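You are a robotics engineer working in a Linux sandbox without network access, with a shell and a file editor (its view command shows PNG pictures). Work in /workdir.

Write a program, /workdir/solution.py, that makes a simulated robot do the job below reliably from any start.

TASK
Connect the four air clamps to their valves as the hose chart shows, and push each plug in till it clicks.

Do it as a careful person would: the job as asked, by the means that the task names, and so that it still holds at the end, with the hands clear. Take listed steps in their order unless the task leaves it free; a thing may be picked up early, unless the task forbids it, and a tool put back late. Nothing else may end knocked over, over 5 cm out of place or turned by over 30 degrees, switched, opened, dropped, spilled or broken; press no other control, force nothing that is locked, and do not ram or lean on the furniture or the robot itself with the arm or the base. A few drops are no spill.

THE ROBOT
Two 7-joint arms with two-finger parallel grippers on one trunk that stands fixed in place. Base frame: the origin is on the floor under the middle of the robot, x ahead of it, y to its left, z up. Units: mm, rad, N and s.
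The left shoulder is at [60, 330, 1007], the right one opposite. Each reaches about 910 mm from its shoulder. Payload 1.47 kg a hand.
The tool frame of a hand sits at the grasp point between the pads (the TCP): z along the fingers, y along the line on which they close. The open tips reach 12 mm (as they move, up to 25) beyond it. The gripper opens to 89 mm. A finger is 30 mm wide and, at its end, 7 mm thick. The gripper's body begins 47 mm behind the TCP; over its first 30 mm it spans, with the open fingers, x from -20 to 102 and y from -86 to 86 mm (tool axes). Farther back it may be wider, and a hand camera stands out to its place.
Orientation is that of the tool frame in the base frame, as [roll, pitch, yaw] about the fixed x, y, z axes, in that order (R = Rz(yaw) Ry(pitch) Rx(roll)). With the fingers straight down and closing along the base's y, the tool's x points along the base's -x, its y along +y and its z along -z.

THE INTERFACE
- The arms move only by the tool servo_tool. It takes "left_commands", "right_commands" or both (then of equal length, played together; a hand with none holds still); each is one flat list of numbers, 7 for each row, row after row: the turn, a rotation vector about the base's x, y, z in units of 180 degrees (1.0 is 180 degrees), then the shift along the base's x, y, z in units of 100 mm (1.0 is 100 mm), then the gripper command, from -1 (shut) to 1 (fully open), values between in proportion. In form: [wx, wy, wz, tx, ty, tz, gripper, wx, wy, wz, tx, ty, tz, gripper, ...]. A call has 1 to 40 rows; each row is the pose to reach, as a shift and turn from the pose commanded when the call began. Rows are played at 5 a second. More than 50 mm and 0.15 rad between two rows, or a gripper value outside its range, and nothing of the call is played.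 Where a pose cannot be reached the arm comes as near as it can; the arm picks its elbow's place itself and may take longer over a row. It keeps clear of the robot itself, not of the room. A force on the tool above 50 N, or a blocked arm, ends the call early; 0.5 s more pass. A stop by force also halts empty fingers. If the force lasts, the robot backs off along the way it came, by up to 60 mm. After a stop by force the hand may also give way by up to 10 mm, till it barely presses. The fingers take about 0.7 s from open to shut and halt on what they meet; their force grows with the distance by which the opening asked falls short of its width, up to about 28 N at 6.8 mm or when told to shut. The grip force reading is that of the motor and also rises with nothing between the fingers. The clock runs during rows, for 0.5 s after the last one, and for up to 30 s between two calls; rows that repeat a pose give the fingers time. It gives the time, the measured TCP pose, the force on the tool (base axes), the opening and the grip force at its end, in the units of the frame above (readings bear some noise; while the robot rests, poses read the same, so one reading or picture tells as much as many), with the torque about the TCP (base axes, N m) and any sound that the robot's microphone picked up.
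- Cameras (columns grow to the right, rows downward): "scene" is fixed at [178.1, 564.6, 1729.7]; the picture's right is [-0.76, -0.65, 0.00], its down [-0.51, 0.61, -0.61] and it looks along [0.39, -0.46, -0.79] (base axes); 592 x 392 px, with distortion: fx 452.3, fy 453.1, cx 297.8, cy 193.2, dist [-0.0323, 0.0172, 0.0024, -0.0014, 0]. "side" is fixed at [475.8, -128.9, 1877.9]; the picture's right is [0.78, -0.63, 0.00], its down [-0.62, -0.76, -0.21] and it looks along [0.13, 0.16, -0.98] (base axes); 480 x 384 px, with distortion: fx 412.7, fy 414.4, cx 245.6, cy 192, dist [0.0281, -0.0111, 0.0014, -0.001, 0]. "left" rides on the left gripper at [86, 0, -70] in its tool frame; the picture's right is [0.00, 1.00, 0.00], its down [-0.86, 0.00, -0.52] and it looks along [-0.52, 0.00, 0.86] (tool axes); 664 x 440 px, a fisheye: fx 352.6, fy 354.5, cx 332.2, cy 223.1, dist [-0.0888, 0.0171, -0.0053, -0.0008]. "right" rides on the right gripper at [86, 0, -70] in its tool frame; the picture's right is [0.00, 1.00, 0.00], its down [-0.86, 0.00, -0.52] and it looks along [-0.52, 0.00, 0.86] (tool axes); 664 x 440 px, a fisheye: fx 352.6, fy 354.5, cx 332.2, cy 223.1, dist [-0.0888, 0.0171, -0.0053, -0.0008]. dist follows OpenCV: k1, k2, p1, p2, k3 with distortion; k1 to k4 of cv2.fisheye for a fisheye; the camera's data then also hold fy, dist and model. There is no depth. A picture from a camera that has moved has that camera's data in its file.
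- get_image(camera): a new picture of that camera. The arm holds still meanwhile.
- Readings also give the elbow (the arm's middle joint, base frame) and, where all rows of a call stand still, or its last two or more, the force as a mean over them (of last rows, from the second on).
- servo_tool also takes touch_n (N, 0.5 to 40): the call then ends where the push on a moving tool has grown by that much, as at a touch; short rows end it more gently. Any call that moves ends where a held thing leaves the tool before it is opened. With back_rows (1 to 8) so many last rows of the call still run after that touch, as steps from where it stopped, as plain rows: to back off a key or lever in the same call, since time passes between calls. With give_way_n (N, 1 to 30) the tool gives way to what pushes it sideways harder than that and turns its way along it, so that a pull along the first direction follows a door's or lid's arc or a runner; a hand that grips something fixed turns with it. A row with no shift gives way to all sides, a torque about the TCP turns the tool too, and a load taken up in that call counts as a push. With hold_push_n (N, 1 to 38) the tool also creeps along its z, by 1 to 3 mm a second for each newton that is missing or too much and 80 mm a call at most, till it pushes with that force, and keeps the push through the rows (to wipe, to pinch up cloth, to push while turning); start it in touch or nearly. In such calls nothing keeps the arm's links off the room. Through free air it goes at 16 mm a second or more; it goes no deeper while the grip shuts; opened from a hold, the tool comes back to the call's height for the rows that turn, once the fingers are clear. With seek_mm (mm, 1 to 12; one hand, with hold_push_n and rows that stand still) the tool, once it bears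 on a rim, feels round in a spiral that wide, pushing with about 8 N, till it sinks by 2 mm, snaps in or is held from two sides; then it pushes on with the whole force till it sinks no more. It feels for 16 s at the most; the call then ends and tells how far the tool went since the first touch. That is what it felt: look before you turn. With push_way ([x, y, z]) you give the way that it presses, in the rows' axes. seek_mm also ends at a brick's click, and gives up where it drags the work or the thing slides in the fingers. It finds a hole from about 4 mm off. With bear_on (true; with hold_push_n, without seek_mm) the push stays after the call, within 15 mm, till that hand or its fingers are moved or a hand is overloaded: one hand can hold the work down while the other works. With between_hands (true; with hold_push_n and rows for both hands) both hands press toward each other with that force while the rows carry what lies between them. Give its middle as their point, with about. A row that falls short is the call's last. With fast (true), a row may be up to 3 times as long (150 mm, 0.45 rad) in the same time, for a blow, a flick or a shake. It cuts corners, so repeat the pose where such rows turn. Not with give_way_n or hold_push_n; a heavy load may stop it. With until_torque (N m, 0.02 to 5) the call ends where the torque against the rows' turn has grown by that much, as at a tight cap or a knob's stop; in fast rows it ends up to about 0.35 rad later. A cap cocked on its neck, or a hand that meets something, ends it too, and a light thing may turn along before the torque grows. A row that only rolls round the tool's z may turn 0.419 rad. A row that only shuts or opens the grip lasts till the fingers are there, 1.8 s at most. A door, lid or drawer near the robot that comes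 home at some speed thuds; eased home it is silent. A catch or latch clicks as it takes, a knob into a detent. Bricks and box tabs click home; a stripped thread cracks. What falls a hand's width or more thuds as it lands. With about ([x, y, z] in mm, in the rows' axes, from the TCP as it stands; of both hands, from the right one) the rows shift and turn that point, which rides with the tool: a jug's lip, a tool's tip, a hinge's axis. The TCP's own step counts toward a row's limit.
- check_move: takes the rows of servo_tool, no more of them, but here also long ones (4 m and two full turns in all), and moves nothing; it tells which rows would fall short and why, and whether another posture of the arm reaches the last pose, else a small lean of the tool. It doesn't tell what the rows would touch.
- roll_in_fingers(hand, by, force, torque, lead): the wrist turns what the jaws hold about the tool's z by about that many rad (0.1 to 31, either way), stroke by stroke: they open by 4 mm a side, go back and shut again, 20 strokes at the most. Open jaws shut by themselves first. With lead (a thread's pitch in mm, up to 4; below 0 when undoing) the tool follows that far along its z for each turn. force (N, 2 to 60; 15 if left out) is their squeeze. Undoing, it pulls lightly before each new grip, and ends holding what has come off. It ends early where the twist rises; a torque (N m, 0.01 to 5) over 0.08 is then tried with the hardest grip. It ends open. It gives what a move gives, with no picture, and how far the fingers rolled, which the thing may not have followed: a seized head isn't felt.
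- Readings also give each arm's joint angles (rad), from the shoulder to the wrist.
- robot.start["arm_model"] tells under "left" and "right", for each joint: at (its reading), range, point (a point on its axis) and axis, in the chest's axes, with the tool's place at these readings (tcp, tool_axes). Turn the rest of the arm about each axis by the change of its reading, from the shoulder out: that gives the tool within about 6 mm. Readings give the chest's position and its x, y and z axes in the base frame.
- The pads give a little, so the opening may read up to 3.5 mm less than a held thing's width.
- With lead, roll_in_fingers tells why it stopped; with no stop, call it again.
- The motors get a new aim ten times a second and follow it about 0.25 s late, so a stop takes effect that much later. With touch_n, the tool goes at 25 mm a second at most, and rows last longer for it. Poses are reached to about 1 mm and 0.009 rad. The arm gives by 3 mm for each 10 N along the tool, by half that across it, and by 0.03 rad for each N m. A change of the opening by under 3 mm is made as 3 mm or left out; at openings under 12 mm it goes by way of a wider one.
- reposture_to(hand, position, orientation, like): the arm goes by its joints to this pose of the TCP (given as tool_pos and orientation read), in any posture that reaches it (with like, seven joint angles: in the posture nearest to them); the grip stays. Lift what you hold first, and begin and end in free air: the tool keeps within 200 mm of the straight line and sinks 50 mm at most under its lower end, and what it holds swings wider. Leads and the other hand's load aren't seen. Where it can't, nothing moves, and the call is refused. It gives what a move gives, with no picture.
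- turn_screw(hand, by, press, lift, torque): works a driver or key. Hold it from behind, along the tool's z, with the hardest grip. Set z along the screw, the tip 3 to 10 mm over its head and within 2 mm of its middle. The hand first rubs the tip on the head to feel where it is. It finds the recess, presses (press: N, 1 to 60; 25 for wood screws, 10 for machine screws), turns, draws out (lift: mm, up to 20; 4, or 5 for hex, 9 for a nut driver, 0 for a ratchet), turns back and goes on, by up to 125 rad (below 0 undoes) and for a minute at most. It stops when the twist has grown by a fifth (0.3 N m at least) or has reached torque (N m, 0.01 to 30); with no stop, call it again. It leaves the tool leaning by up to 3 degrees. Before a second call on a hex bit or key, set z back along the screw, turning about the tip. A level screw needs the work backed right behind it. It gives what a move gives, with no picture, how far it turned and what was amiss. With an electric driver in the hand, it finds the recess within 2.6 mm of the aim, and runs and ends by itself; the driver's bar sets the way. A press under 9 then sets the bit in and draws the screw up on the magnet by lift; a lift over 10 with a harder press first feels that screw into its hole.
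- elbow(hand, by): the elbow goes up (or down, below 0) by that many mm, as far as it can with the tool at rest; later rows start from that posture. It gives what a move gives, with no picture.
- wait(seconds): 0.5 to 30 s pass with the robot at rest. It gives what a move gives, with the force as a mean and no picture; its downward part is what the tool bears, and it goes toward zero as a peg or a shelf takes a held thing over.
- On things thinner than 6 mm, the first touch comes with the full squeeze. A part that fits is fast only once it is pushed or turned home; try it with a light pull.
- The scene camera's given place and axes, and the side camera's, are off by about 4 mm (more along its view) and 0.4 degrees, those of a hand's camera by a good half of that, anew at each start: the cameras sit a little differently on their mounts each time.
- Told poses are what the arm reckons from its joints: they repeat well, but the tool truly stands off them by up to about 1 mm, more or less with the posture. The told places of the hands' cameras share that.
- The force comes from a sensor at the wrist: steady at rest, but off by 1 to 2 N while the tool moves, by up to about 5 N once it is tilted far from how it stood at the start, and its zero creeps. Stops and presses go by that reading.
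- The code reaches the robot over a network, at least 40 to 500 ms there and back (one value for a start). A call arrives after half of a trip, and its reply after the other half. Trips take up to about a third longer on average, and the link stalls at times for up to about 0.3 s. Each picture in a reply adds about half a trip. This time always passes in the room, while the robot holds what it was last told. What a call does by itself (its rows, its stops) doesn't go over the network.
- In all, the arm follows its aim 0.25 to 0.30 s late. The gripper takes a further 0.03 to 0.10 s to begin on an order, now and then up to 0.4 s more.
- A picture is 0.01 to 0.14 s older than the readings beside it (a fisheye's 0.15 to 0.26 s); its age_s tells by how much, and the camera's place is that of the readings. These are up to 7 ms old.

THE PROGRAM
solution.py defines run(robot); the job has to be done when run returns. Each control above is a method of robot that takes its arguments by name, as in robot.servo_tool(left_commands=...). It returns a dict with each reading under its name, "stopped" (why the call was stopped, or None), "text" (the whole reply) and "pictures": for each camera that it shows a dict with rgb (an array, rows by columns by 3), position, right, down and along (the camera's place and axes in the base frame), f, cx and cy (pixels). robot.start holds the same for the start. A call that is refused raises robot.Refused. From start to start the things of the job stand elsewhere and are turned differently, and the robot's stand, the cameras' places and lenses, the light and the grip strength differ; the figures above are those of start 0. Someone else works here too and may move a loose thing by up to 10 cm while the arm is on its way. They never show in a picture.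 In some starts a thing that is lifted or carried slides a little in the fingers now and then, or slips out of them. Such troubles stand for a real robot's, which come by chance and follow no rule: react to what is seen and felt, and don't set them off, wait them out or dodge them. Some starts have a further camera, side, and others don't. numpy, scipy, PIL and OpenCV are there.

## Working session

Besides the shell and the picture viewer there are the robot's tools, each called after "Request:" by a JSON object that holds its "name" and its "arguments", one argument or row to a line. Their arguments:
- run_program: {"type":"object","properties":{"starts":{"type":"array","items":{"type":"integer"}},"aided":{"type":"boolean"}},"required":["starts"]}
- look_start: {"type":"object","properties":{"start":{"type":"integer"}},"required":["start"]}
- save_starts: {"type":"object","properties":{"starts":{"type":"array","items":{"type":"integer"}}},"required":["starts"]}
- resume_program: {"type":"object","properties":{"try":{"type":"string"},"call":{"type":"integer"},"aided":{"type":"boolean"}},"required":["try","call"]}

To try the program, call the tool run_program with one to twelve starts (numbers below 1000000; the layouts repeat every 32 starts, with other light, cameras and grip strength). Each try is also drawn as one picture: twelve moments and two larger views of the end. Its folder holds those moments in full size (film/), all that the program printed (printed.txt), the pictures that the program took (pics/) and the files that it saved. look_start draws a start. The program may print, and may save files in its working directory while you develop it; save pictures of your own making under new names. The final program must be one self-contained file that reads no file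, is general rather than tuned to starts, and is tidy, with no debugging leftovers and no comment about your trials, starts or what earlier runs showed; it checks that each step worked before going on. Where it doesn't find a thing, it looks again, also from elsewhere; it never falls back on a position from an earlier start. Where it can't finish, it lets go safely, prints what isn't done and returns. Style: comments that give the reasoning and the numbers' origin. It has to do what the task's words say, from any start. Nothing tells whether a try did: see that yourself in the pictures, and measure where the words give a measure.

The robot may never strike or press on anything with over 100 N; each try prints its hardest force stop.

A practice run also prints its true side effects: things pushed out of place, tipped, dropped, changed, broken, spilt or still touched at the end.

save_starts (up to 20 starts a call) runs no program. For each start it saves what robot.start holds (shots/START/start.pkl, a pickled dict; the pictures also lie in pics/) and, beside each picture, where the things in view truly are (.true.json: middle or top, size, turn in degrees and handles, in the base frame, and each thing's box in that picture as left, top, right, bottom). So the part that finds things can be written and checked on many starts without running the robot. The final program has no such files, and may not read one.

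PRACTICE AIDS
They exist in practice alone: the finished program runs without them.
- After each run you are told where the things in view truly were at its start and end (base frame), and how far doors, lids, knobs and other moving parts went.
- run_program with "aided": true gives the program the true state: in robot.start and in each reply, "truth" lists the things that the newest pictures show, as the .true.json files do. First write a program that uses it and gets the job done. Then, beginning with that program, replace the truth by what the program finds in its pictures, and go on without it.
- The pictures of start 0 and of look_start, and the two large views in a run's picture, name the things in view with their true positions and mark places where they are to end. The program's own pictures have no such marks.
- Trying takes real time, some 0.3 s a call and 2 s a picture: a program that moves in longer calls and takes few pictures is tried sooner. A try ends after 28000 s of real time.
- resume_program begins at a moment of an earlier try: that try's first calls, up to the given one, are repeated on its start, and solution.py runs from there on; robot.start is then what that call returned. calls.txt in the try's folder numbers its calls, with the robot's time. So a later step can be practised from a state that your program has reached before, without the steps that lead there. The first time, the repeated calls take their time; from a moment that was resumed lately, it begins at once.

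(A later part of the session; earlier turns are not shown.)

```bash
cd /workdir && ls && wc -l src/* && cat build.sh && cat debug_tail.py && cat res.py | head -50
```

```text
base.py
build.sh
dbg.py
debug_tail.py
ed.py
exp1.py
exp2.py
exp3.py
geo.py
kin.py
lg.py
lg.sh
lib.py
mkres.py
mont.py
old
pics
res.py
rr.py
runs
shots
show.sh
solution.py
sp.py
src
start0
t1.py
t10.py
t11.py
t12.py
t13.py
t14.py
t15.py
t16.py
t17.py
t2.py
t3.py
t4.py
t5.py
t6.py
t7.py
t8.py
t9.py
up.py
v
  100 src/a_geo.py
  121 src/b_plate.py
  208 src/c_bench.py
   81 src/d_chart.py
  171 src/e_arm.py
   52 src/f_room.py
  245 src/g_plan.py
  336 src/h_hand.py
  215 src/i_job.py
 1529 total
#!/bin/bash
# build.sh [debug file]: lib.py = the sources; solution.py = the sources (+ a debug tail)
cd /workdir; cat src/?_*.py > lib.py; cat lib.py $@ > solution.py


# ======== DEBUG TAIL ========
import time as _t, pickle as _pk, traceback as _tb
np.set_printoptions(precision=1, suppress=True, linewidth=200)
_log = open('log.txt', 'w', buffering=1); _S = {'t': 0, 'n': 0, 'call': 0}
def _L(*a): print('%6.1f #%d' % (_S['t'], _S['call']), *a, file=_log)
def _f(v):
    if isinstance(v, Plug): return '%s(%.0f,%.0f,%.0f|%.2f)' % ((v.colour or 's')[0], v.neck[0], v.neck[1], np.degrees(v.angle), v.score) + ('t%.0f' % np.degrees(v.tilt) if v.tilt else '')
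    if isinstance(v, Grasp): return 'G[%s %.0f]' % (_f(v.plug), np.degrees(v.slant))
    if isinstance(v, Errand): return 'E' + _f(v.port) + ('' if v.outward is None else '@%.0f' % np.degrees(v.outward))
    if isinstance(v, Arm): return v.name[0]
    if isinstance(v, (Map, View)): return '.'
    if isinstance(v, tuple) and len(v) == 3 and v[0] in ('clamp', 'valve') if isinstance(v, tuple) and v and isinstance(v[0], str) else False: return '%s%d%s' % (v[0][0].upper(), v[1] + 1, v[2][0])
    if isinstance(v, np.ndarray): return 'R' if v.shape == (3, 3) else str(v) if v.size < 17 else 'arr'
    if isinstance(v, (list, tuple)): return '(' + ' '.join(_f(x) for x in v[:9]) + ')'
    if isinstance(v, (float, np.floating)): return '%.2f' % v
    return str(v)[:150]
def _wrap(cls, name, quiet=False):
    raw = cls.__dict__.get(name)
    if raw is None: return
    static = isinstance(raw, staticmethod); f = getattr(cls, name)
    def g(*a, **k):
        t = _t.process_time(); args = ' '.join(_f(x) for x in a[0 if static else 1:])
        if not quiet: _L('>', name, args[:60] if name not in ('regrip', 'pick') else '')
        try: r = f(*a, **k)
        except Setback as e: _L('!', name, e); raise
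        if quiet or r is not None: _L('<', name, args if name == 'bring' else '', '=', _f(r))
        return r
    setattr(cls, name, staticmethod(g) if static else g)
for _n in 'find_plate read_chart tow pick turn_round regrip unplug park'.split(): _wrap(Hand, _n)
_sg = Hand.slide
def _slide(h, g, c):
    r = _sg(h, g, c); _L('< sight = %s/%.1f' % ('?' if r is None else '%.1f' % r, h.plate.centre[2] - (h.pos + h.axes @ (g.tip + (r or 0) * g.way))[2])); return r
Hand.slide = _slide
_dw = Hand.insert
def _ins(h, g, route, front, port):
    _L('errand', _f(port), 'front %.0f slant %.0f' % (np.degrees(front) % 360, np.degrees(g.slant))); _dw(h, g, route, front, port)
    if 'truth' in h.robot.start:
        h.look(); m = h.plate.mouth(port); T = _S['truth']; T = T['things'] if isinstance(T, dict) else T
        _L('truez', [t['centre'][2] for t in T if 'plug' in t['name'] and np.hypot(*(t['centre'] - m)[:2]) < 6])
Hand.insert = _ins
_ac = Map.anchor_cost
def _acost(m, p, a):
    r = _ac(m, p, a); _L('anchor_cost', _f(p), '%.1f' % r); return r
Map.anchor_cost = _acost
for _n in 'inspect seat press_home'.split(): _wrap(Hand, _n, True)
for _n in 'begin finish verify read_chart'.split(): _wrap(Job, _n)
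for _n in 'bring'.split(): _wrap(Job, _n, True)
for _n in 'staging_spots'.split(): _wrap(Planner, _n, True)
def _wrapf(name):
    f = globals()[name]
    def g(*a):
        r = f(*a); _L('<', name, '=', _f(r)); return r
    globals()[name] = g
_br = Job.bring
def _bring(j, h, b, p, e):
    _L('clutter %.2f' % clutter(b, p), 'u', b.uncovered(p)); return _br(j, h, b, p, e)
Job.bring = _bring
for _n in 'hoses free_end plugged'.split(): _wrapf(_n)
def _draw(m, plugs, k=1.3):
    im = np.uint8(np.clip(m.rgb * 1.2, 0, 255))[..., ::-1].copy(); k = k * (1 if m.grid.step < 1 else m.grid.step); im = cv2.resize(im, None, fx=k, fy=k)[::-1, ::-1].copy(); H, W = im.shape[:2]
    def px(p): g = ((np.asarray(p)[:2] - m.grid.origin) / m.grid.step + .5) * k; return (int(round(W - g[1] - .5)), int(round(H - g[0] - .5)))
    for p in plugs:
        cv2.polylines(im, [np.array([px(p.at(a, l)) for a, l in ((0, -6.3), (23, -6.3), (32, 0), (23, 6.3), (0, 6.3))])], True, (0, 0, 255), 1)
        cv2.putText(im, '%.2f' % p.score, px(p.at(36)), 0, .4, (0, 90, 0), 1)
    cv2.putText(im, '#%d %.0fs' % (_S['call'], _S['t']), (5, 18), 0, .6, (0, 0, 255), 2)
    return im
_plugs = Map.plugs
def _pl(m, *a, **k):
    r = _plugs(m, *a, **k); _L('plugs', _f(r))
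    cv2.imwrite('%s_%04d.jpg' % ('m' if m.grid.step >= 1 else 'c', _S['call']), _draw(m, r)); return r
Map.plugs = _pl
class _Spy:
    def __init__(s, r): s.r = r; s.start = r.start; s.Refused = r.Refused
    def __getattr__(s, n):
        def g(**k):
            _S['call'] += 1; r = getattr(s.r, n)(**k); _S['t'] = r.get('time', _S['t']); _S['truth'] = r.get('truth')
            h = k.get('hand') or ('left' if 'left_commands' in k else 'right' if 'right_commands' in k else None)
            if h: _L('   ', n[:5], len(k.get(h + '_commands', [])) // 7, np.array(r[h + '_tool_pos']), 'F', np.array(r[h + '_force']), 'w', r[h + '_width'], 'q', np.array(r[h + '_joint angles']), r['stopped'] or '', r.get('heard') or '', 'SHORT' if 'short' in r['text'] or 'reach' in r['text'] else '')
            elif r.get('heard'): _L('   ', n, r['heard'])
            return r
        return g
_run = run
def run(robot):
    t = _t.time(); import builtins
    globals()['print'] = lambda *a, **k: builtins.print(*a, **k) if k else (builtins.print(*a), _L('PRINT', *a))
    try: _run(_Spy(robot))
    except Exception: _tb.print_exc(file=_log); print(_tb.format_exc()[-400:])
    print('end t=%.0f real=%.0f calls=%d' % (_S['t'], _t.time() - t, _S['call']))


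def _prep(j):
    for n, (pose, m) in {'left': ([668.7781435042997, -70.48453913359192, 794.9273255293566, -0.0010363255545688644], [-0.007664156731032185, 0.0019556582621548216, -0.0042348187740081445, 1.0622251527232252, -0.3744364952570722, -0.41059903068345566]), 'right': ([668.8262084565746, -69.40270740045439, 793.6833312767637, 0.003612720700733339], [0.00033837553993557734, -0.0006830474022240452, 0.0014369849827895569, 0.50105923792916, 0.5110423658450999, 0.2381896978415135])}.items():
        h = j.hands[n]; h.plate = j.room.plate = Plate(pose); h.mount = np.array(m); j.room.bench = h.plate.bench
        for c in COLOURS: j.spare[h, c] = []
    j.room.chart = Chart([0] * 5); j.room.chart.centre = np.array([986.1476538787907, -118.6622869986935, 873.1933073360433]); j.room.chart.axes = np.array([[-0.028730612885363216, -0.5034290656441986, 0.863558757553787], [-0.9995871907358713, 0.014469798867286074, -0.02482081863091718], [0.0, -0.8639153898301322, -0.5036369716518543]])
    j.room.filled = {('valve', 2, 'yellow'), ('valve', 0, 'blue'), ('clamp', 0, 'blue'), ('valve', 1, 'blue'), ('clamp', 3, 'blue'), ('clamp', 1, 'yellow'), ('valve', 0, 'yellow'), ('clamp', 0, 'yellow'), ('clamp', 3, 'yellow'), ('valve', 1, 'yellow'), ('valve', 2, 'blue')}; j.share_out([1, 3, 0, 2])
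    j.busy = min(j.hands.values(), key=lambda h: -h.pos[0])
Job.prepare = _prep
_st = Job.step; _N = [0]
def _step(j):
    _N[0] += 1
    if _N[0] > 1: raise KeyError('enough')
    _st(j)
Job.step = _step
_r2 = _run
def _run(robot):
    robot.start = dict({'arm_model': {'left': {'at': [1.06308, -0.39619, -0.38345, 2.04029, -0.14626, 1.47079, -2.4206], 'range': [[-3.05433, 3.05433], [-2.02458, 2.05949], [-3.05433, 3.05433], [-0.05236, 3.15905], [-3.05433, 3.05433], [-1.65806, 3.10669], [-3.05433, 3.05433]], 'point': [[60.0, 330.0, 0.0], [60.0, 330.0, 0.0], [5.0, 428.8, 270.3], [44.0, 399.1, 289.1], [313.1, 177.5, 331.8], [313.1, 177.5, 331.8], [370.3, 127.3, 234.9]], 'axis': [[0.0, 0.0, -1.0], [0.8738, 0.4862, 0.0], [0.1876, -0.3372, -0.9225], [0.6426, 0.7525, -0.1444], [-0.7474, 0.6571, 0.0982], [0.6603, 0.751, 0.0007], [-0.0017, 0.0006, 1.0]], 'slides': [False, False, False, False, False, False, False], 'tcp': [370.6, 127.2, 85.1], 'tool_axes': [[-1.0, 0.0003, -0.0017], [0.0003, 1.0, -0.0006], [0.0017, -0.0006, -1.0]]}, 'right': {'at': [1.30376, -0.75154, -0.7025, 2.10626, -0.45902, 1.64602, -2.42932], 'range': [[-3.05433, 3.05433], [-2.02458, 2.05949], [-3.05433, 3.05433], [-0.05236, 3.15905], [-3.05433, 3.05433], [-1.65806, 3.10669], [-3.05433, 3.05433]], 'point': [[60.0, -330.0, 0.0], [60.0, -330.0, 0.0], [7.2, -523.0, 214.1], [47.7, -503.7, 241.4], [324.5, -309.7, 336.5], [324.5, -309.7, 336.5], [382.1, -260.1, 239.5]], 'axis': [[0.0, 0.0, 1.0], [-0.9646, 0.2638, 0.0], [-0.1801, -0.6586, 0.7307], [-0.6116, 0.6567, 0.4412], [0.7545, 0.652, 0.0753], [-0.6538, 0.7566, -0.0008], [0.0006, -0.0005, -1.0]], 'slides': [False, False, False, False, False, False, False], 'tcp': [382.2, -260.2, 89.8], 'tool_axes': [[-1.0, -0.0004, -0.0006], [-0.0004, 1.0, -0.0005], [0.0006, -0.0005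, -1.0]]}}, 'chest axes': [[1.0, -0.0004, 0.0], [0.0004, 1.0, 0.0], [0.0, 0.0, 1.0]], 'chest position': [-0.2, -0.1, 1007.1]}, **robot.start)
    try: _r2(robot)
    except KeyError as e:
        if e.args[0] != 'enough': raise
```

```bash
cd /workdir && cat src/a_geo.py src/b_plate.py
```

```text
import itertools

import cv2
import numpy as np
from scipy.optimize import least_squares
from scipy.spatial.transform import Rotation

UP = np.array([0.0, 0.0, 1.0])
COLOURS = ("blue", "yellow")


def unit(v):
    v = np.asarray(v, float)
    return v / np.linalg.norm(v)


def heading(angle):
    return np.array([np.cos(angle), np.sin(angle), 0.0])


def azimuth(v):
    return np.arctan2(v[1], v[0])


def wrap(angle):
    return (angle + np.pi) % (2 * np.pi) - np.pi


def turn(rotvec):
    return Rotation.from_rotvec(rotvec).as_matrix()


def turn_between(a, b):
    """The rotation vector that takes orientation a to orientation b."""
    return Rotation.from_matrix(b @ a.T).as_rotvec()


def frame(z, x):
    """Tool axes with the given z and with x as near to the given one as can be."""
    z = unit(z)
    x = unit(x - z * np.dot(x, z))
    return np.stack([x, np.cross(z, x), z], 1)


def ramp(value, low, high):
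    return np.clip((value - low) / (high - low), 0, 1)


def box_distance(points, low, high):
    return np.linalg.norm(np.maximum(np.maximum(low - points, points - high), 0), axis=1)


def lookup(image, uv):
    """Bilinear samples of an image at columns and rows uv, zero outside it."""
    flat = uv.reshape(-1, 2).astype(np.float32)
    count = len(flat)
    # cv2.remap takes no side over 32767, so the list is folded into rows.
    flat = np.pad(flat, ((0, -count % 256), (0, 0))).reshape(-1, 256, 2)
    values = cv2.remap(image, flat, None, cv2.INTER_LINEAR)
    return values.reshape((-1,) + image.shape[2:])[:count].reshape(uv.shape[:-1] + image.shape[2:])


class View:
    """A picture of a hand's fisheye camera, with the camera's pose."""

    def __init__(self, picture, mount=np.zeros(6)):
        self.picture = picture
        self.rgb = np.asarray(picture["rgb"], np.float32)
        self.grey = self.rgb.mean(2)
        self.remount(mount)

    def remount(self, mount):
        """Corrects the told pose by a turn and a shift in the camera's own axes."""
        axes = np.array([self.picture[k] for k in ("right", "down", "along")], float).T
        self.pos = np.array(self.picture["position"], float) + axes @ mount[3:]
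        self.axes = axes @ turn(mount[:3])

    def project(self, points):
        d = (points - self.pos) @ self.axes
        r = np.hypot(d[..., 0], d[..., 1]) + 1e-9
        t = np.minimum(np.arctan2(r, d[..., 2]), 1.5)
        k, t2 = self.picture["dist"], t * t
        scale = t * (1 + t2 * (k[0] + t2 * (k[1] + t2 * (k[2] + t2 * k[3])))) / r
        return np.stack([self.picture["f"] * d[..., 0] * scale + self.picture["cx"],
                         self.picture["fy"] * d[..., 1] * scale + self.picture["cy"]], -1)

    def sample(self, image, points):
        return lookup(image, self.project(points))


class Grid:
    """A level raster in the base frame; rows run along x and columns along y."""

    def __init__(self, x, y, z, step=1.0):
        self.origin, self.step = np.array([x[0], y[0]], float), step
        xs, ys = np.meshgrid(np.arange(*x, step), np.arange(*y, step), indexing="ij")
        self.points = np.stack([xs, ys, np.full_like(xs, z)], -1)

    def sample(self, image, points):
        return lookup(image, ((points[..., :2] - self.origin) / self.step)[..., ::-1])


# ---------------------------------------------------------------- the plate

# The fixture, measured from pictures (mm): two rows of four blocks, each block
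# with a blue port on the left and a yellow one on the right.
ROW_X = {"clamp": -43.5, "valve": 43.5}
BLOCK_PITCH, PORT_PITCH = 80.0, 36.0
PORTS = [(row, block, colour) for row in ROW_X for block in range(4) for colour in COLOURS]
PORT_LAYOUT = np.array([[ROW_X[row], (1.5 - block) * BLOCK_PITCH + (0.5 - COLOURS.index(colour)) * PORT_PITCH, 0]
                        for row, block, colour in PORTS])
PORT_HEIGHT = 53.0          # a collar's top over the bench
BENCH_GUESS = 740.0         # a usual bench height; only the first search uses it
SPOKES = np.array([heading(a) for a in np.arange(12) * np.pi / 6])


class Plate:
    """The fixture's pose: x, y, z of the middle between the ports' mouths, and yaw."""

    def __init__(self, pose):
        self.centre, self.axes = np.array(pose[:3]), turn(UP * pose[3])
        self.bench = pose[2] - PORT_HEIGHT
        self.mouths = self.centre + PORT_LAYOUT @ self.axes.T

    def mouth(self, port):
        return self.mouths[PORTS.index(port)]

    def local(self, points):
        return (points - self.centre) @ self.axes


def hole_scores(view, points):
    """How much each point looks like an open port's middle, 0 to 1.

    The hole is a dark disc of 2.8 mm radius in a brass ring, and has to be
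    darker than that ring nearly all round, which print and shadows are not.
    """
    middle = view.sample(view.grey, points[..., None, :] + 1.2 * SPOKES[::3]).mean(-1)
    ring = view.sample(view.grey, points[..., None, :] + 4.3 * SPOKES)
    ring = np.sort(ring, -1)[..., 1]
    return np.clip((ring - middle) / (ring + 15), 0, 1)


def warmth(rgb):
    """Red against blue, -1 (blue) to 1 (yellow); shadow and light hardly change it."""
    return (rgb[..., 0] - rgb[..., 2]) / (rgb[..., 0] + rgb[..., 2] + 10)


def plugged(views, plate):
    """For each port, how much more it looks plugged than open in these views, -1 to 1."""
    patch = Grid((-1.5, 1.6), (-1.5, 1.6), 0, 0.5).points.reshape(-1, 3)
    signs = np.array([[-1 if port[2] == "blue" else 1] for port in PORTS])
    votes = []
    for view in views:
        # A standing plug's boot is 22 to 33 mm over the mouth.
        boots = view.sample(warmth(view.rgb), plate.mouths[:, None] + 26 * UP + 2.5 * SPOKES)
        holes = hole_scores(view, plate.mouths[:, None] + patch).max(1)
        votes.append(ramp(signs * boots, 0.2, 0.45).mean(1) - ramp(holes, 0.15, 0.4))
    return np.mean(votes, 0)


def search_plate(view):
    """A rough pose of the plate from one picture, or None."""
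    grid = Grid((400, 1000), (-450, 450), BENCH_GUESS + PORT_HEIGHT, 1.5)
    holes = hole_scores(view, grid.points)
    collars = view.sample(warmth(view.rgb), grid.points[..., None, :] + 6.3 * SPOKES[::2]).mean(-1)
    # Spreading the peaks by 6 mm allows for the camera's error and the guessed height.
    maps = {colour: cv2.dilate((holes * ramp(sign * collars, 0.05, 0.25)).astype(np.float32), np.ones((9, 9)))
            for colour, sign in zip(COLOURS, (-1, 1))}
    best = (0, None)
    for yaw in np.radians(np.arange(-30, 31, 1.5)):
        votes = sum(np.roll(maps[port[2]], -np.rint(offset[:2] / grid.step).astype(int), (0, 1))
                    for port, offset in zip(PORTS, PORT_LAYOUT @ turn(UP * yaw).T))
        votes = cv2.blur(votes, (5, 5))
        peak = np.unravel_index(votes.argmax(), votes.shape)
        best = max(best, (votes[peak], (*grid.points[peak], yaw)), key=lambda b: b[0])
    # An open port scores about 0.5, so this asks for half of the sixteen.
    return np.array(best[1]) if best[0] > 4 else None


def spot_holes(view, plate, reach):
    """Indices and pixels of the open ports that show within reach (mm) of their place."""
    patch = Grid((-reach, reach + 0.1), (-reach, reach + 0.1), 0, 0.5).points.reshape(-1, 3)
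    disc = Grid((-4, 4.1), (-4, 4.1), 0, 0.25).points.reshape(-1, 3)
    disc = disc[np.linalg.norm(disc, axis=1) <= 4]
    indices, pixels = [], []
    for index, mouth in enumerate(plate.mouths):
        scores = hole_scores(view, mouth + patch)
        if scores.max() < 0.25:
            continue
        middle = mouth + patch[scores.argmax()]
        for _ in range(3):
            grey = view.sample(view.grey, middle + disc)
            dark = np.maximum((grey.min() + np.percentile(grey, 75)) / 2 - grey, 0) + 1e-6
            middle = middle + dark @ disc / dark.sum()
        indices.append(index)
        pixels.append(view.project(middle))
    return indices, np.reshape(pixels, (-1, 2))


def fit_plate(views, pose):
    """Fits the plate's pose and the camera's mounting error to the ports in several views.

    Returns the plate, the mount and how many holes agree with them.
    """
    # The mount's spread is the robot's stated one: 0.25 degrees and 2 mm, more along the view.
    spread = np.array([0.004, 0.004, 0.004, 2.0, 2.0, 4.0])
    x = np.r_[pose, np.zeros(6)]
    for reach in (9, 3):
        seen = [spot_holes(view, Plate(x), reach) for view in views]

        def errors(x):
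            mouths, parts = Plate(x).mouths, []
            for view, (indices, pixels) in zip(views, seen):
                view.remount(x[4:])
                parts.append((view.project(mouths[indices]) - pixels).ravel())
            return np.r_[np.concatenate(parts), x[4:] / spread]

        x = least_squares(errors, x, loss="soft_l1", x_scale=np.r_[1, 1, 1, 0.004, spread]).x
        misses = np.linalg.norm(errors(x)[:-6].reshape(-1, 2), axis=1)
    return Plate(x), x[4:], int((misses < 2).sum())
```

```bash
cd /workdir && cat src/c_bench.py src/e_arm.py src/f_room.py
```

```text
# ------------------------------------------------- plugs and hoses on the bench

# A plug, measured from pictures (mm). Lengths count from its neck, where the
# coloured boot meets the steel hexagon; the nipple is the last 9 mm.
PLUG_TIP, PLUG_HEX, PLUG_BOOT = 32.0, 23.0, 12.0
PLUG_AXIS = 5.5             # a lying plug's axis over the bench
HOSE_LENGTH = 345.0         # from boot to boot
HOSE_STEP = 5.0             # hoses are traced in steps of this length


class Plug:
    """A plug that lies on the bench; its hose may lift its boot, which tilts it nose down."""

    def __init__(self, colour, neck, angle, score, tilt=0.0):
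        self.colour, self.neck, self.angle, self.score, self.tilt = colour, neck, angle, score, tilt
        self.way, self.side = np.cos(tilt) * heading(angle) - np.sin(tilt) * UP, heading(angle + np.pi / 2)
        self.top = np.cross(self.way, self.side)

    def at(self, along, across=0.0):
        return self.neck + np.multiply.outer(along, self.way) + np.multiply.outer(across, self.side)

    def distance(self, other):
        """How far the two ends lie from those of another plug, on average."""
        ends = np.array([-PLUG_BOOT, PLUG_TIP])
        return np.linalg.norm(self.at(ends) - other.at(ends), axis=1).mean()


def lattice(along, across):
    return np.array(list(itertools.product(along, across)), float)


BOOT_SPOTS = np.r_[lattice((-2.5, -4.5, -6.5), (-3, 0, 3)), lattice((-9,), (-2, 2))]
HEX_SPOTS = lattice(np.arange(3, 22, 3), (-3.5, 0, 3.5))
FLANK_SPOTS = lattice(np.arange(3, 22, 3), (-10, 10))
TAIL_SPOTS = lattice((-12, -15, -18), (0,))


class Map:
    """The bench from above, from pictures that were all taken from one point."""

    def __init__(self, views, plate, x, y, step=1.0):
        self.plate, self.eye, self.traces = plate, views[0].pos, {}
        self.grid = Grid(x, y, plate.bench + PLUG_AXIS, step)
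        # The plate hides the bench under its base and, seen aslant, behind its blocks.
        self.on_plate = False
        for height, margin in ((0, 0), (PORT_HEIGHT, 12)):
            share = height / (self.eye[2] - plate.bench)
            local = plate.local(self.grid.points + share * (self.eye - self.grid.points))
            self.on_plate |= (np.abs(local[..., 0] + 33) < 108 - margin) & (np.abs(local[..., 1]) < 170 - margin)
        rgb = np.zeros(local.shape, np.float32)
        quality = np.zeros(local.shape[:2])
        for view in views:
            uv = view.project(self.grid.points)
            colours, margin = lookup(view.rgb, uv), self.margin(uv, len(views) > 1)
            # Most of what is in view is bench; dividing by it takes out the colour cast.
            lit = (margin > 0) & ~self.on_plate & (colours.sum(-1) > 150)
            if lit.any():
                better = margin > quality
                rgb[better] = (150 * colours / np.median(colours[lit], 0))[better]
                quality = np.maximum(quality, margin)
        # Against the bench, steel reads -0.12, a blue boot -0.55 and a yellow one 0.6.
        self.rgb, self.tint = rgb, warmth(rgb)
        self.colour = {"blue": ramp(-self.tint, 0.16, 0.45), "yellow": ramp(self.tint, 0.05, 0.45)}
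        soft = cv2.GaussianBlur(self.tint, (0, 0), 0.7 / step)
        self.steel = ramp(-soft, 0.03, 0.08) * (1 - ramp(-soft, 0.18, 0.26))
        self.bare = (np.abs(soft) < 0.08) & (rgb.mean(-1) > 70)
        self.room = self.room_without([])

    def room_without(self, plugs):
        """Each place's distance to the nearest thing other than these plugs and their hoses."""
        bare = self.bare.astype(np.uint8)
        for plug in plugs:
            for point in (*self.course(plug), *plug.at(np.arange(-PLUG_BOOT, PLUG_TIP + 1, 4))[:, :2]):
                row, column = np.rint((point - self.grid.origin) / self.grid.step).astype(int).tolist()
                cv2.circle(bare, (column, row), int(10 / self.grid.step), 1, -1)
        return self.grid.step * cv2.distanceTransform(bare * ~self.on_plate, cv2.DIST_L2, 5)

    @staticmethod
    def margin(uv, fingers_open):
        """Pixels to the picture's rim, its dark corners or the open fingers."""
        u, v = np.abs(uv[..., 0] - 332), uv[..., 1]
        margin = np.minimum(np.minimum(v, 420 - v), 325 - np.hypot(u, v - 223))
        return np.minimum(margin, np.maximum(265 - v, 105 - u)) if fingers_open else margin

    def spots(self, image, poses, spots):
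        """The image's mean over spots in a plug's own axes, for poses (x, y, angle)."""
        cos, sin = np.cos(poses[..., 2:]), np.sin(poses[..., 2:])
        points = np.stack([poses[..., :1] + cos * spots[:, 0] - sin * spots[:, 1],
                           poses[..., 1:2] + sin * spots[:, 0] + cos * spots[:, 1]], -1)
        return self.grid.sample(image, points).mean(-1)

    def plug_scores(self, colour, poses):
        paint = self.colour[colour]
        # The blurred edge of a blue hose has steel's tint, hence no paint on the hexagon.
        steel = self.spots(self.steel, poses, HEX_SPOTS) - self.spots(paint, poses, HEX_SPOTS)
        return (self.spots(paint, poses, BOOT_SPOTS) * steel
                * (1 - 0.8 * self.spots(self.steel, poses, FLANK_SPOTS))
                * (0.7 + 0.3 * self.spots(paint, poses, TAIL_SPOTS)))

    def settle(self, colour, pose):
        """Refines a plug's pose: centred across it, and along it on the boot's face."""
        paint = self.colour[colour]
        # Other hoses are left out, so that one beside the plug doesn't draw the fit.
        steel = ramp(-self.tint, 0.02, 0.09) * (1 - np.maximum(*self.colour.values()))
        hexagon, boot = np.arange(4, 23, 2), np.arange(-10, -1, 2)
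        for size in (1.0, 0.5, 0.25, 0.12):
            poses = pose + np.array(list(itertools.product(range(-2, 3), repeat=3))) * size * [0.8, 0.8, 0.05]
            fit = (self.spots(paint, poses, lattice(np.arange(-2.5, 0, 0.5), range(-3, 4)))
                   - self.spots(paint, poses, lattice(np.arange(0.5, 3, 0.5), range(-3, 4))))
            for across in range(9):
                weight = 0.5 * np.cos(across * np.pi / 11)
                fit += weight * (1.5 * self.spots(steel, poses, lattice(hexagon, (-across, across)))
                                 + 0.7 * self.spots(paint, poses, lattice(boot, (-0.8 * across, 0.8 * across)))
                                 + 0.3 * self.spots(steel, poses, lattice((26, 28), (-0.5 * across, 0.5 * across))))
            pose = poses[fit.argmax()]
        neck = np.array([pose[0], pose[1], self.plate.bench + PLUG_AXIS])
        # The boot's face is seen at its top, 4.5 mm over the axis: take out that parallax.
        sight, way = self.eye - neck, heading(pose[2])
        return neck + way * 4.5 * (sight @ way) / sight[2], wrap(pose[2])

    def plugs(self, least=0.25):
        """The plugs on the bench, the clearest first."""
        offsets = np.array(list(itertools.product((-2, 0, 2), (-2, 0, 2), np.arange(0, 2 * np.pi, 0.1))))
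        offsets[:, :2] += 4.5 * np.stack([np.cos(offsets[:, 2]), np.sin(offsets[:, 2])], 1)
        found = []
        for colour in COLOURS:
            # Boots are the places where the colour is wider than a hose.
            wide = cv2.GaussianBlur(self.colour[colour], (0, 0), 3 / self.grid.step)
            window = np.ones((int(5 / self.grid.step),) * 2)
            peaks = (wide > 0.4) & (wide == cv2.dilate(wide, window)) & ~self.on_plate
            for x, y, _ in self.grid.points[peaks]:
                poses = offsets + [x, y, 0]
                scores = self.plug_scores(colour, poses)
                if scores.max() > least:
                    found.append((scores.max(), colour, poses[scores.argmax()]))
        plugs = []
        for score, colour, pose in sorted(found, key=lambda f: -f[0]):
            middle = pose[:2] + 10 * heading(pose[2])[:2]
            if all(np.linalg.norm(plug.at(10)[:2] - middle) > 10 for plug in plugs):
                plugs.append(Plug(colour, *self.settle(colour, pose), score))
        return plugs

    def trace(self, plug):
        """Follows the hose from a plug's boot, by a beam search that favours gentle bends.

        For each step, gives the paths that were kept (cheapest first), their headings and their costs.
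        A step over bare bench costs 1.
        """
        if plug in self.traces:
            return self.traces[plug]
        own = cv2.GaussianBlur(self.colour[plug.colour], (0, 0), 1.0)
        # Where the other colour crosses, the hose may well run underneath.
        cover = self.colour[COLOURS[1 - COLOURS.index(plug.colour)]]
        cover = ramp(cv2.dilate(cover, np.ones((3, 3))), 0, 0.5)
        hose = np.maximum(0.85 * ramp(own, 0.02, 0.35) + 0.15 * own, 0.6 * cover)
        bends = np.radians([0, -4, 4, -9, 9, -15, 15, -22, 22, -31, 31])
        paths = plug.at(-PLUG_BOOT)[None, None, :2]
        angles, costs, last_bends = np.array([plug.angle + np.pi]), np.zeros(1), np.zeros(1)
        steps = self.traces[plug] = [(paths, angles, costs)]
        for _ in range(int(1.2 * HOSE_LENGTH / HOSE_STEP)):
            new_angles = angles[:, None] + bends
            strides = HOSE_STEP * np.stack([np.cos(new_angles), np.sin(new_angles)], -1)
            points = paths[:, -1:] + strides
            new_costs = (costs[:, None] + 1 - self.grid.sample(hose, points) + 1.5 * bends ** 2
                         + 1.5 * (bends - last_bends[:, None]) ** 2).ravel()
            order = np.argsort(new_costs)
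            cells = np.rint(np.c_[points.reshape(-1, 2) / 2, new_angles.ravel() / 0.15]) @ [1, 2048, 2048 ** 2]
            keep = order[np.sort(np.unique(cells[order], return_index=True)[1])[:250]]
            paths = np.concatenate([paths[keep // len(bends)], points.reshape(-1, 1, 2)[keep]], 1)
            angles, costs, last_bends = new_angles.ravel()[keep], new_costs[keep], bends[keep % len(bends)]
            steps.append((paths, angles, costs))
        return steps

    def course(self, plug):
        """The likeliest course of a plug's hose, to a little past its middle."""
        return self.trace(plug)[int(0.6 * HOSE_LENGTH / HOSE_STEP)][0][0]

    def uncovered(self, plug):
        """For how many mm behind a plug no hose of the other colour lies over its own."""
        course = np.r_[plug.at(np.array([0, -HOSE_STEP]))[:, :2], self.course(plug)]
        points = np.linspace(course[:-1], course[1:], 5, endpoint=False, axis=1)
        across = np.diff(course, axis=0)[:, None, ::-1] * [1, -1] / HOSE_STEP
        own = np.max([self.grid.sample(self.colour[plug.colour], points + k * across) for k in range(-2, 3)], 0)
        other = self.grid.sample(self.colour[COLOURS[1 - COLOURS.index(plug.colour)]], points)
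        return np.flatnonzero(((other > 0.4) & (own < 0.25)).ravel()).min(initial=HOSE_LENGTH)

    def pair_cost(self, a, b):
        """How badly two plugs do as the two ends of one hose: about 5 if they are, 25 or more if not."""
        cost = 25
        for one, other in ((a, b), (b, a)):
            for count, (paths, angles, costs) in enumerate(self.trace(one)):
                near = ((np.linalg.norm(paths[:, -1] - other.at(-PLUG_BOOT)[:2], axis=1) < HOSE_STEP)
                        & (np.cos(angles - other.angle) > 0.6))
                cost = min(cost, costs.min(initial=25, where=near) + abs(count * HOSE_STEP - HOSE_LENGTH) / 12)
        # A hose that nobody has touched lies folded, its plugs side by side.
        offset = b.neck - a.neck
        folded = abs(offset @ a.way) < 14 and 28 < abs(offset @ a.side) < 48 and a.way @ b.way > 0.9
        return cost + (0 if folded else 6)

    def anchor_cost(self, plug, mouth):
        """Likewise for a plug's hose leading to the plug that stands in a port."""
        sight = mouth + 50 * UP - self.eye
        seen = (self.eye + sight * (self.plate.bench - self.eye[2]) / sight[2])[:2]
        # The hose arches toward the camera there, so it only has to come near.
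        return min(costs.min(initial=25, where=np.linalg.norm(paths[:, -1] - seen, axis=1) < 70)
                   for paths, _, costs in self.trace(plug)[25:])


# ------------------------------------------------------------------ the arms

FULL_OPENING = 89.0
FINGER_TIP = 24.7           # the nearly shut fingers' ends lie this far beyond the TCP
FINGER_HALF = 15.0          # half a finger's width
WRIST = 247.0               # the wrist lies this far behind the TCP
WRIST_REACH = 685.0         # and works well up to this far from the shoulder
CAMERA_AT = np.array([86.0, 0.0, -70.0])
CAMERA_TILT = 0.543         # the camera looks this far (rad) from the tool's z toward its -x
ELBOW_UP = np.array([0.6, 0.6, -0.3, 1.6, 0.0, 1.0, 0.0])   # the posture that all others are sought near
# Balls (x, y, z, radius in tool axes) that cover the hand behind its fingers, and the camera.
HAND_BALLS = np.array([(0, -28, -30, 18), (0, 28, -30, 18), (0, -50, -60, 22), (0, 50, -60, 22),
                       (0, 0, -70, 30), (0, -28, -100, 36), (0, 28, -100, 36), (0, 0, -150, 42),
                       (0, 0, -200, 46), (0, 0, -250, 50), (94, 0, -83, 22), (62, 0, -115, 14)], float)


class Setback(Exception):
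    """A step did not work out; the job goes on from a fresh look."""


def aimed(eye, target, top):
    """The tool pose that puts the camera at eye, with the picture's top toward top."""
    axes = frame(target - eye, top) @ turn([0, CAMERA_TILT, 0])
    return eye - axes @ CAMERA_AT, axes


class Arm:
    """One arm: its kinematics, its last readings and its moves."""

    def __init__(self, robot, name):
        self.robot, self.name, self.side = robot, name, 1 if name == "left" else -1
        start = robot.start
        model, chest = start["arm_model"][name], np.array(start["chest axes"], float).T
        self.rest, self.limits = np.array(model["at"]), np.array(model["range"])
        self.pivots = np.array(model["point"]) @ chest.T + start["chest position"]
        self.spindles = np.array([unit(chest @ a) for a in model["axis"]])
        self.crosses = np.array([np.cross(np.eye(3), a) for a in self.spindles])
        self.rest_pos = chest @ model["tcp"] + start["chest position"]
        self.rest_axes = Rotation.from_matrix(chest @ np.array(model["tool_axes"]).T).as_matrix()
        self.opening = FULL_OPENING
        self.mount = np.zeros(6)
        self.plate = None
        self.sounds = ""
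        self.note(start)

    def note(self, reply):
        self.pos = np.array(reply[self.name + "_tool_pos"], float)
        self.axes = Rotation.from_euler("xyz", reply[self.name + "_orientation"]).as_matrix()
        self.force = np.array(reply[self.name + "_force"], float)
        self.joints = np.array(reply[self.name + "_joint angles"], float)
        self.width, self.stopped = reply[self.name + "_width"], reply["stopped"]
        self.sounds += str(reply.get("heard") or "")

    def heard(self, sound):
        """Whether a sound was heard since it was last forgotten."""
        return sound in self.sounds

    def forget(self, sound):
        self.sounds = self.sounds.replace(sound, "")

    def forward(self, joints):
        """The tool's position and axes, and each joint's point and axis."""
        change = (joints - self.rest)[:, None, None]
        turns = np.eye(3) + np.sin(change) * self.crosses + (1 - np.cos(change)) * self.crosses @ self.crosses
        axes, shift, pivots, spindles = np.eye(3), np.zeros(3), np.zeros((7, 3)), np.zeros((7, 3))
        for i in range(7):
            pivots[i], spindles[i] = axes @ self.pivots[i] + shift, axes @ self.spindles[i]
            axes = axes @ turns[i]
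            shift = pivots[i] - axes @ self.pivots[i]
        return axes @ self.rest_pos + shift, axes @ self.rest_axes, pivots, spindles

    def span(self, pos, axes):
        return np.linalg.norm(pos - WRIST * axes[:, 2] - self.pivots[0])

    def solve(self, pos, axes, near=None):
        """Joint angles for a pose, or None: the elbow-up ones, or those next to near."""
        if self.span(pos, axes) > WRIST_REACH + 35:
            return None
        low, high = self.limits[:, 0] + 0.08, self.limits[:, 1] - 0.08
        low[3] = 0.55       # the elbow stays bent: stretched out, the arm cannot steer its tool
        joints = (ELBOW_UP if near is None else near).copy()
        for count in range(50):
            here, here_axes, pivots, spindles = self.forward(joints)
            error = np.r_[(pos - here) / 300, turn_between(here_axes, axes)]
            if np.abs(error).max() < 2e-3 and (near is not None or count > 10):
                joints[6] = wrap(joints[6]) if near is None else joints[6]
                return joints if low[6] < joints[6] < high[6] else None
            jacobian = np.vstack([np.cross(spindles, here - pivots).T / 300, spindles.T])
            for _ in range(2):
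                inverse = jacobian.T @ np.linalg.inv(jacobian @ jacobian.T + 1e-3 * np.eye(6))
                step = inverse @ error
                if near is None and count < 30:
                    step += 0.3 * (np.eye(7) - inverse @ jacobian)[:, :6] @ (ELBOW_UP - joints)[:6]
                stuck = np.r_[(((joints <= low) & (step < 0)) | ((joints >= high) & (step > 0)))[:6], False]
                if not stuck.any():
                    break
                jacobian[:, stuck] = 0
            joints += step / max(1, np.abs(step).max() / 0.4)
            joints[:6] = np.clip(joints, low, high)[:6]
        return None

    def drawn_in(self, pose):
        """A pose, moved level toward the shoulder as far as the arm's reach needs."""
        pos, axes = pose
        arm = pos - WRIST * axes[:, 2] - self.pivots[0]
        excess = np.hypot(*arm[:2]) - np.sqrt(WRIST_REACH ** 2 - arm[2] ** 2)
        return pos - max(excess, 0) * heading(azimuth(arm)), axes

    def balls(self, joints):
        """Centres and radii of balls that cover the hand, the wrist and the forearm."""
        pos, axes, pivots, _ = self.forward(joints)
        forearm = np.linspace(pivots[3], pivots[5], 5)
        return np.r_[pos + HAND_BALLS[:, :3] @ axes.T, forearm], np.r_[HAND_BALLS[:, 3], [60] * 5]

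    def send(self, rows, **options):
        """Plays rows of (turn, shift) from the pose last commanded."""
        grip = float(np.clip(2 * self.opening / FULL_OPENING - 1, -1, 1))
        numbers = [float(v) for spin, shift in rows for v in (*spin / np.pi, *shift / 100, grip)]
        self.note(self.robot.servo_tool(**{self.name + "_commands": numbers}, **options))

    def follow(self, poses, step=40.0, rest=0, **options):
        """Goes through poses in straight lines, in rows of at most step mm and 0.13 rad.

        The last row is repeated rest times, for the arm to settle.
        """
        waypoints, (pos, axes) = [], (self.pos, self.axes)
        for next_pos, next_axes in poses:
            spin = turn_between(axes, next_axes)
            count = int(max(np.linalg.norm(next_pos - pos) / step, np.linalg.norm(spin) / 0.13)) + 1
            waypoints += [(pos + (next_pos - pos) * k / count, turn(spin * k / count) @ axes)
                          for k in range(1, count + 1)]
            pos, axes = next_pos, next_axes
        waypoints += waypoints[-1:] * rest
        for first in range(0, len(waypoints), 40):
            self.send([(turn_between(self.axes, a), p - self.pos) for p, a in waypoints[first:first + 40]], **options)
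            if self.stopped:
                break

    def travel(self, *poses, step=40.0, rest=0):
        """Follows poses through free air and makes sure of having arrived."""
        self.follow(poses, step, rest)
        pos, axes = poses[-1]
        # Rows count from the pose commanded, which lay off the true one if the hand began under load.
        if not self.stopped and 4 < np.linalg.norm(pos - self.pos) < 25 and np.linalg.norm(self.force) < 5:
            self.follow(poses[-1:], step, rest)
        if self.stopped or np.linalg.norm(pos - self.pos) > 8 or np.linalg.norm(turn_between(self.axes, axes)) > 0.1:
            raise Setback(f"the {self.name} arm fell short of a pose ({self.stopped})")

    def swing(self, joints):
        """Goes to a posture by the joints."""
        pos, axes, _, _ = self.forward(joints)
        try:
            self.note(self.robot.reposture_to(
                hand=self.name, position=pos.tolist(), like=joints.tolist(),
                orientation=Rotation.from_matrix(axes).as_euler("xyz").tolist()))
        except self.robot.Refused as refusal:
            raise Setback(f"the {self.name} arm was refused a posture ({refusal})")
        if self.stopped:
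            raise Setback(f"the {self.name} arm was stopped ({self.stopped})")

    def set_opening(self, opening):
        self.opening = opening
        if abs(self.width - opening) > 1:
            self.send([(np.zeros(3), np.zeros(3))] * 2)

    def look(self):
        # A picture is up to 0.26 s old, so the hand has to stand still before it.
        self.note(self.robot.wait(seconds=0.5))
        return View(self.robot.get_image(camera=self.name)["pictures"][self.name], self.mount)


# ------------------------------------------------------------ keeping clear

class Room:
    """What the arms have to keep clear of: bench, plate, standing plugs and chart."""

    def __init__(self):
        self.plate = None
        self.chart = None
        self.bench = BENCH_GUESS
        self.filled = set()

    def clearance(self, arm, joints):
        """The gap (mm) between an arm and the nearest of these things."""
        centres, radii = arm.balls(joints)
        if self.plate is None:
            # Before anything is known, allow for things 120 mm tall on the bench.
            return (centres[:, 2] - BENCH_GUESS - 120 - radii).min()
        local = self.plate.local(centres)
        gaps = [centres[:, 2] - self.plate.bench,
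                box_distance(local, [-140, -170, -60], [75, 170, 15 - PORT_HEIGHT]),
                box_distance(local, [-125, -156, -60], [72, 156, 0])]
        for port in self.filled:
            mouth = self.plate.mouth(port)
            gaps.append(box_distance(centres, mouth - [7, 7, 0], mouth + [7, 7, 40]))
        if self.chart is not None:
            gaps.append(self.chart.distance(centres))
        return (np.min(gaps, 0) - radii).min()

    def posture(self, arm, pose, gap=8, near=None):
        """Joint angles for a pose at which the arm is clear by gap, or None."""
        joints = arm.solve(*pose, near)
        return joints if joints is not None and self.clearance(arm, joints) >= gap else None

    def track(self, arm, joints, poses, gap=8):
        """The posture after going through poses without a change of branch, or None."""
        for pose in poses:
            joints = None if joints is None else self.posture(arm, pose, gap, joints)
        return joints

    def swing_is_clear(self, arm, start, end):
        """Whether a move by the joints keeps well over the bench and the hoses' arches."""
        floor = self.bench + 130
        for joints in np.linspace(start, end, 14)[1:-1]:
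            pos, axes, _, _ = arm.forward(joints)
            tip = pos + FINGER_TIP * axes[:, 2]
            if tip[2] < floor or self.clearance(arm, joints) < 35:
                return False
            if self.chart is not None and self.chart.distance(tip[None])[0] < 50:
                return False
        return True
```

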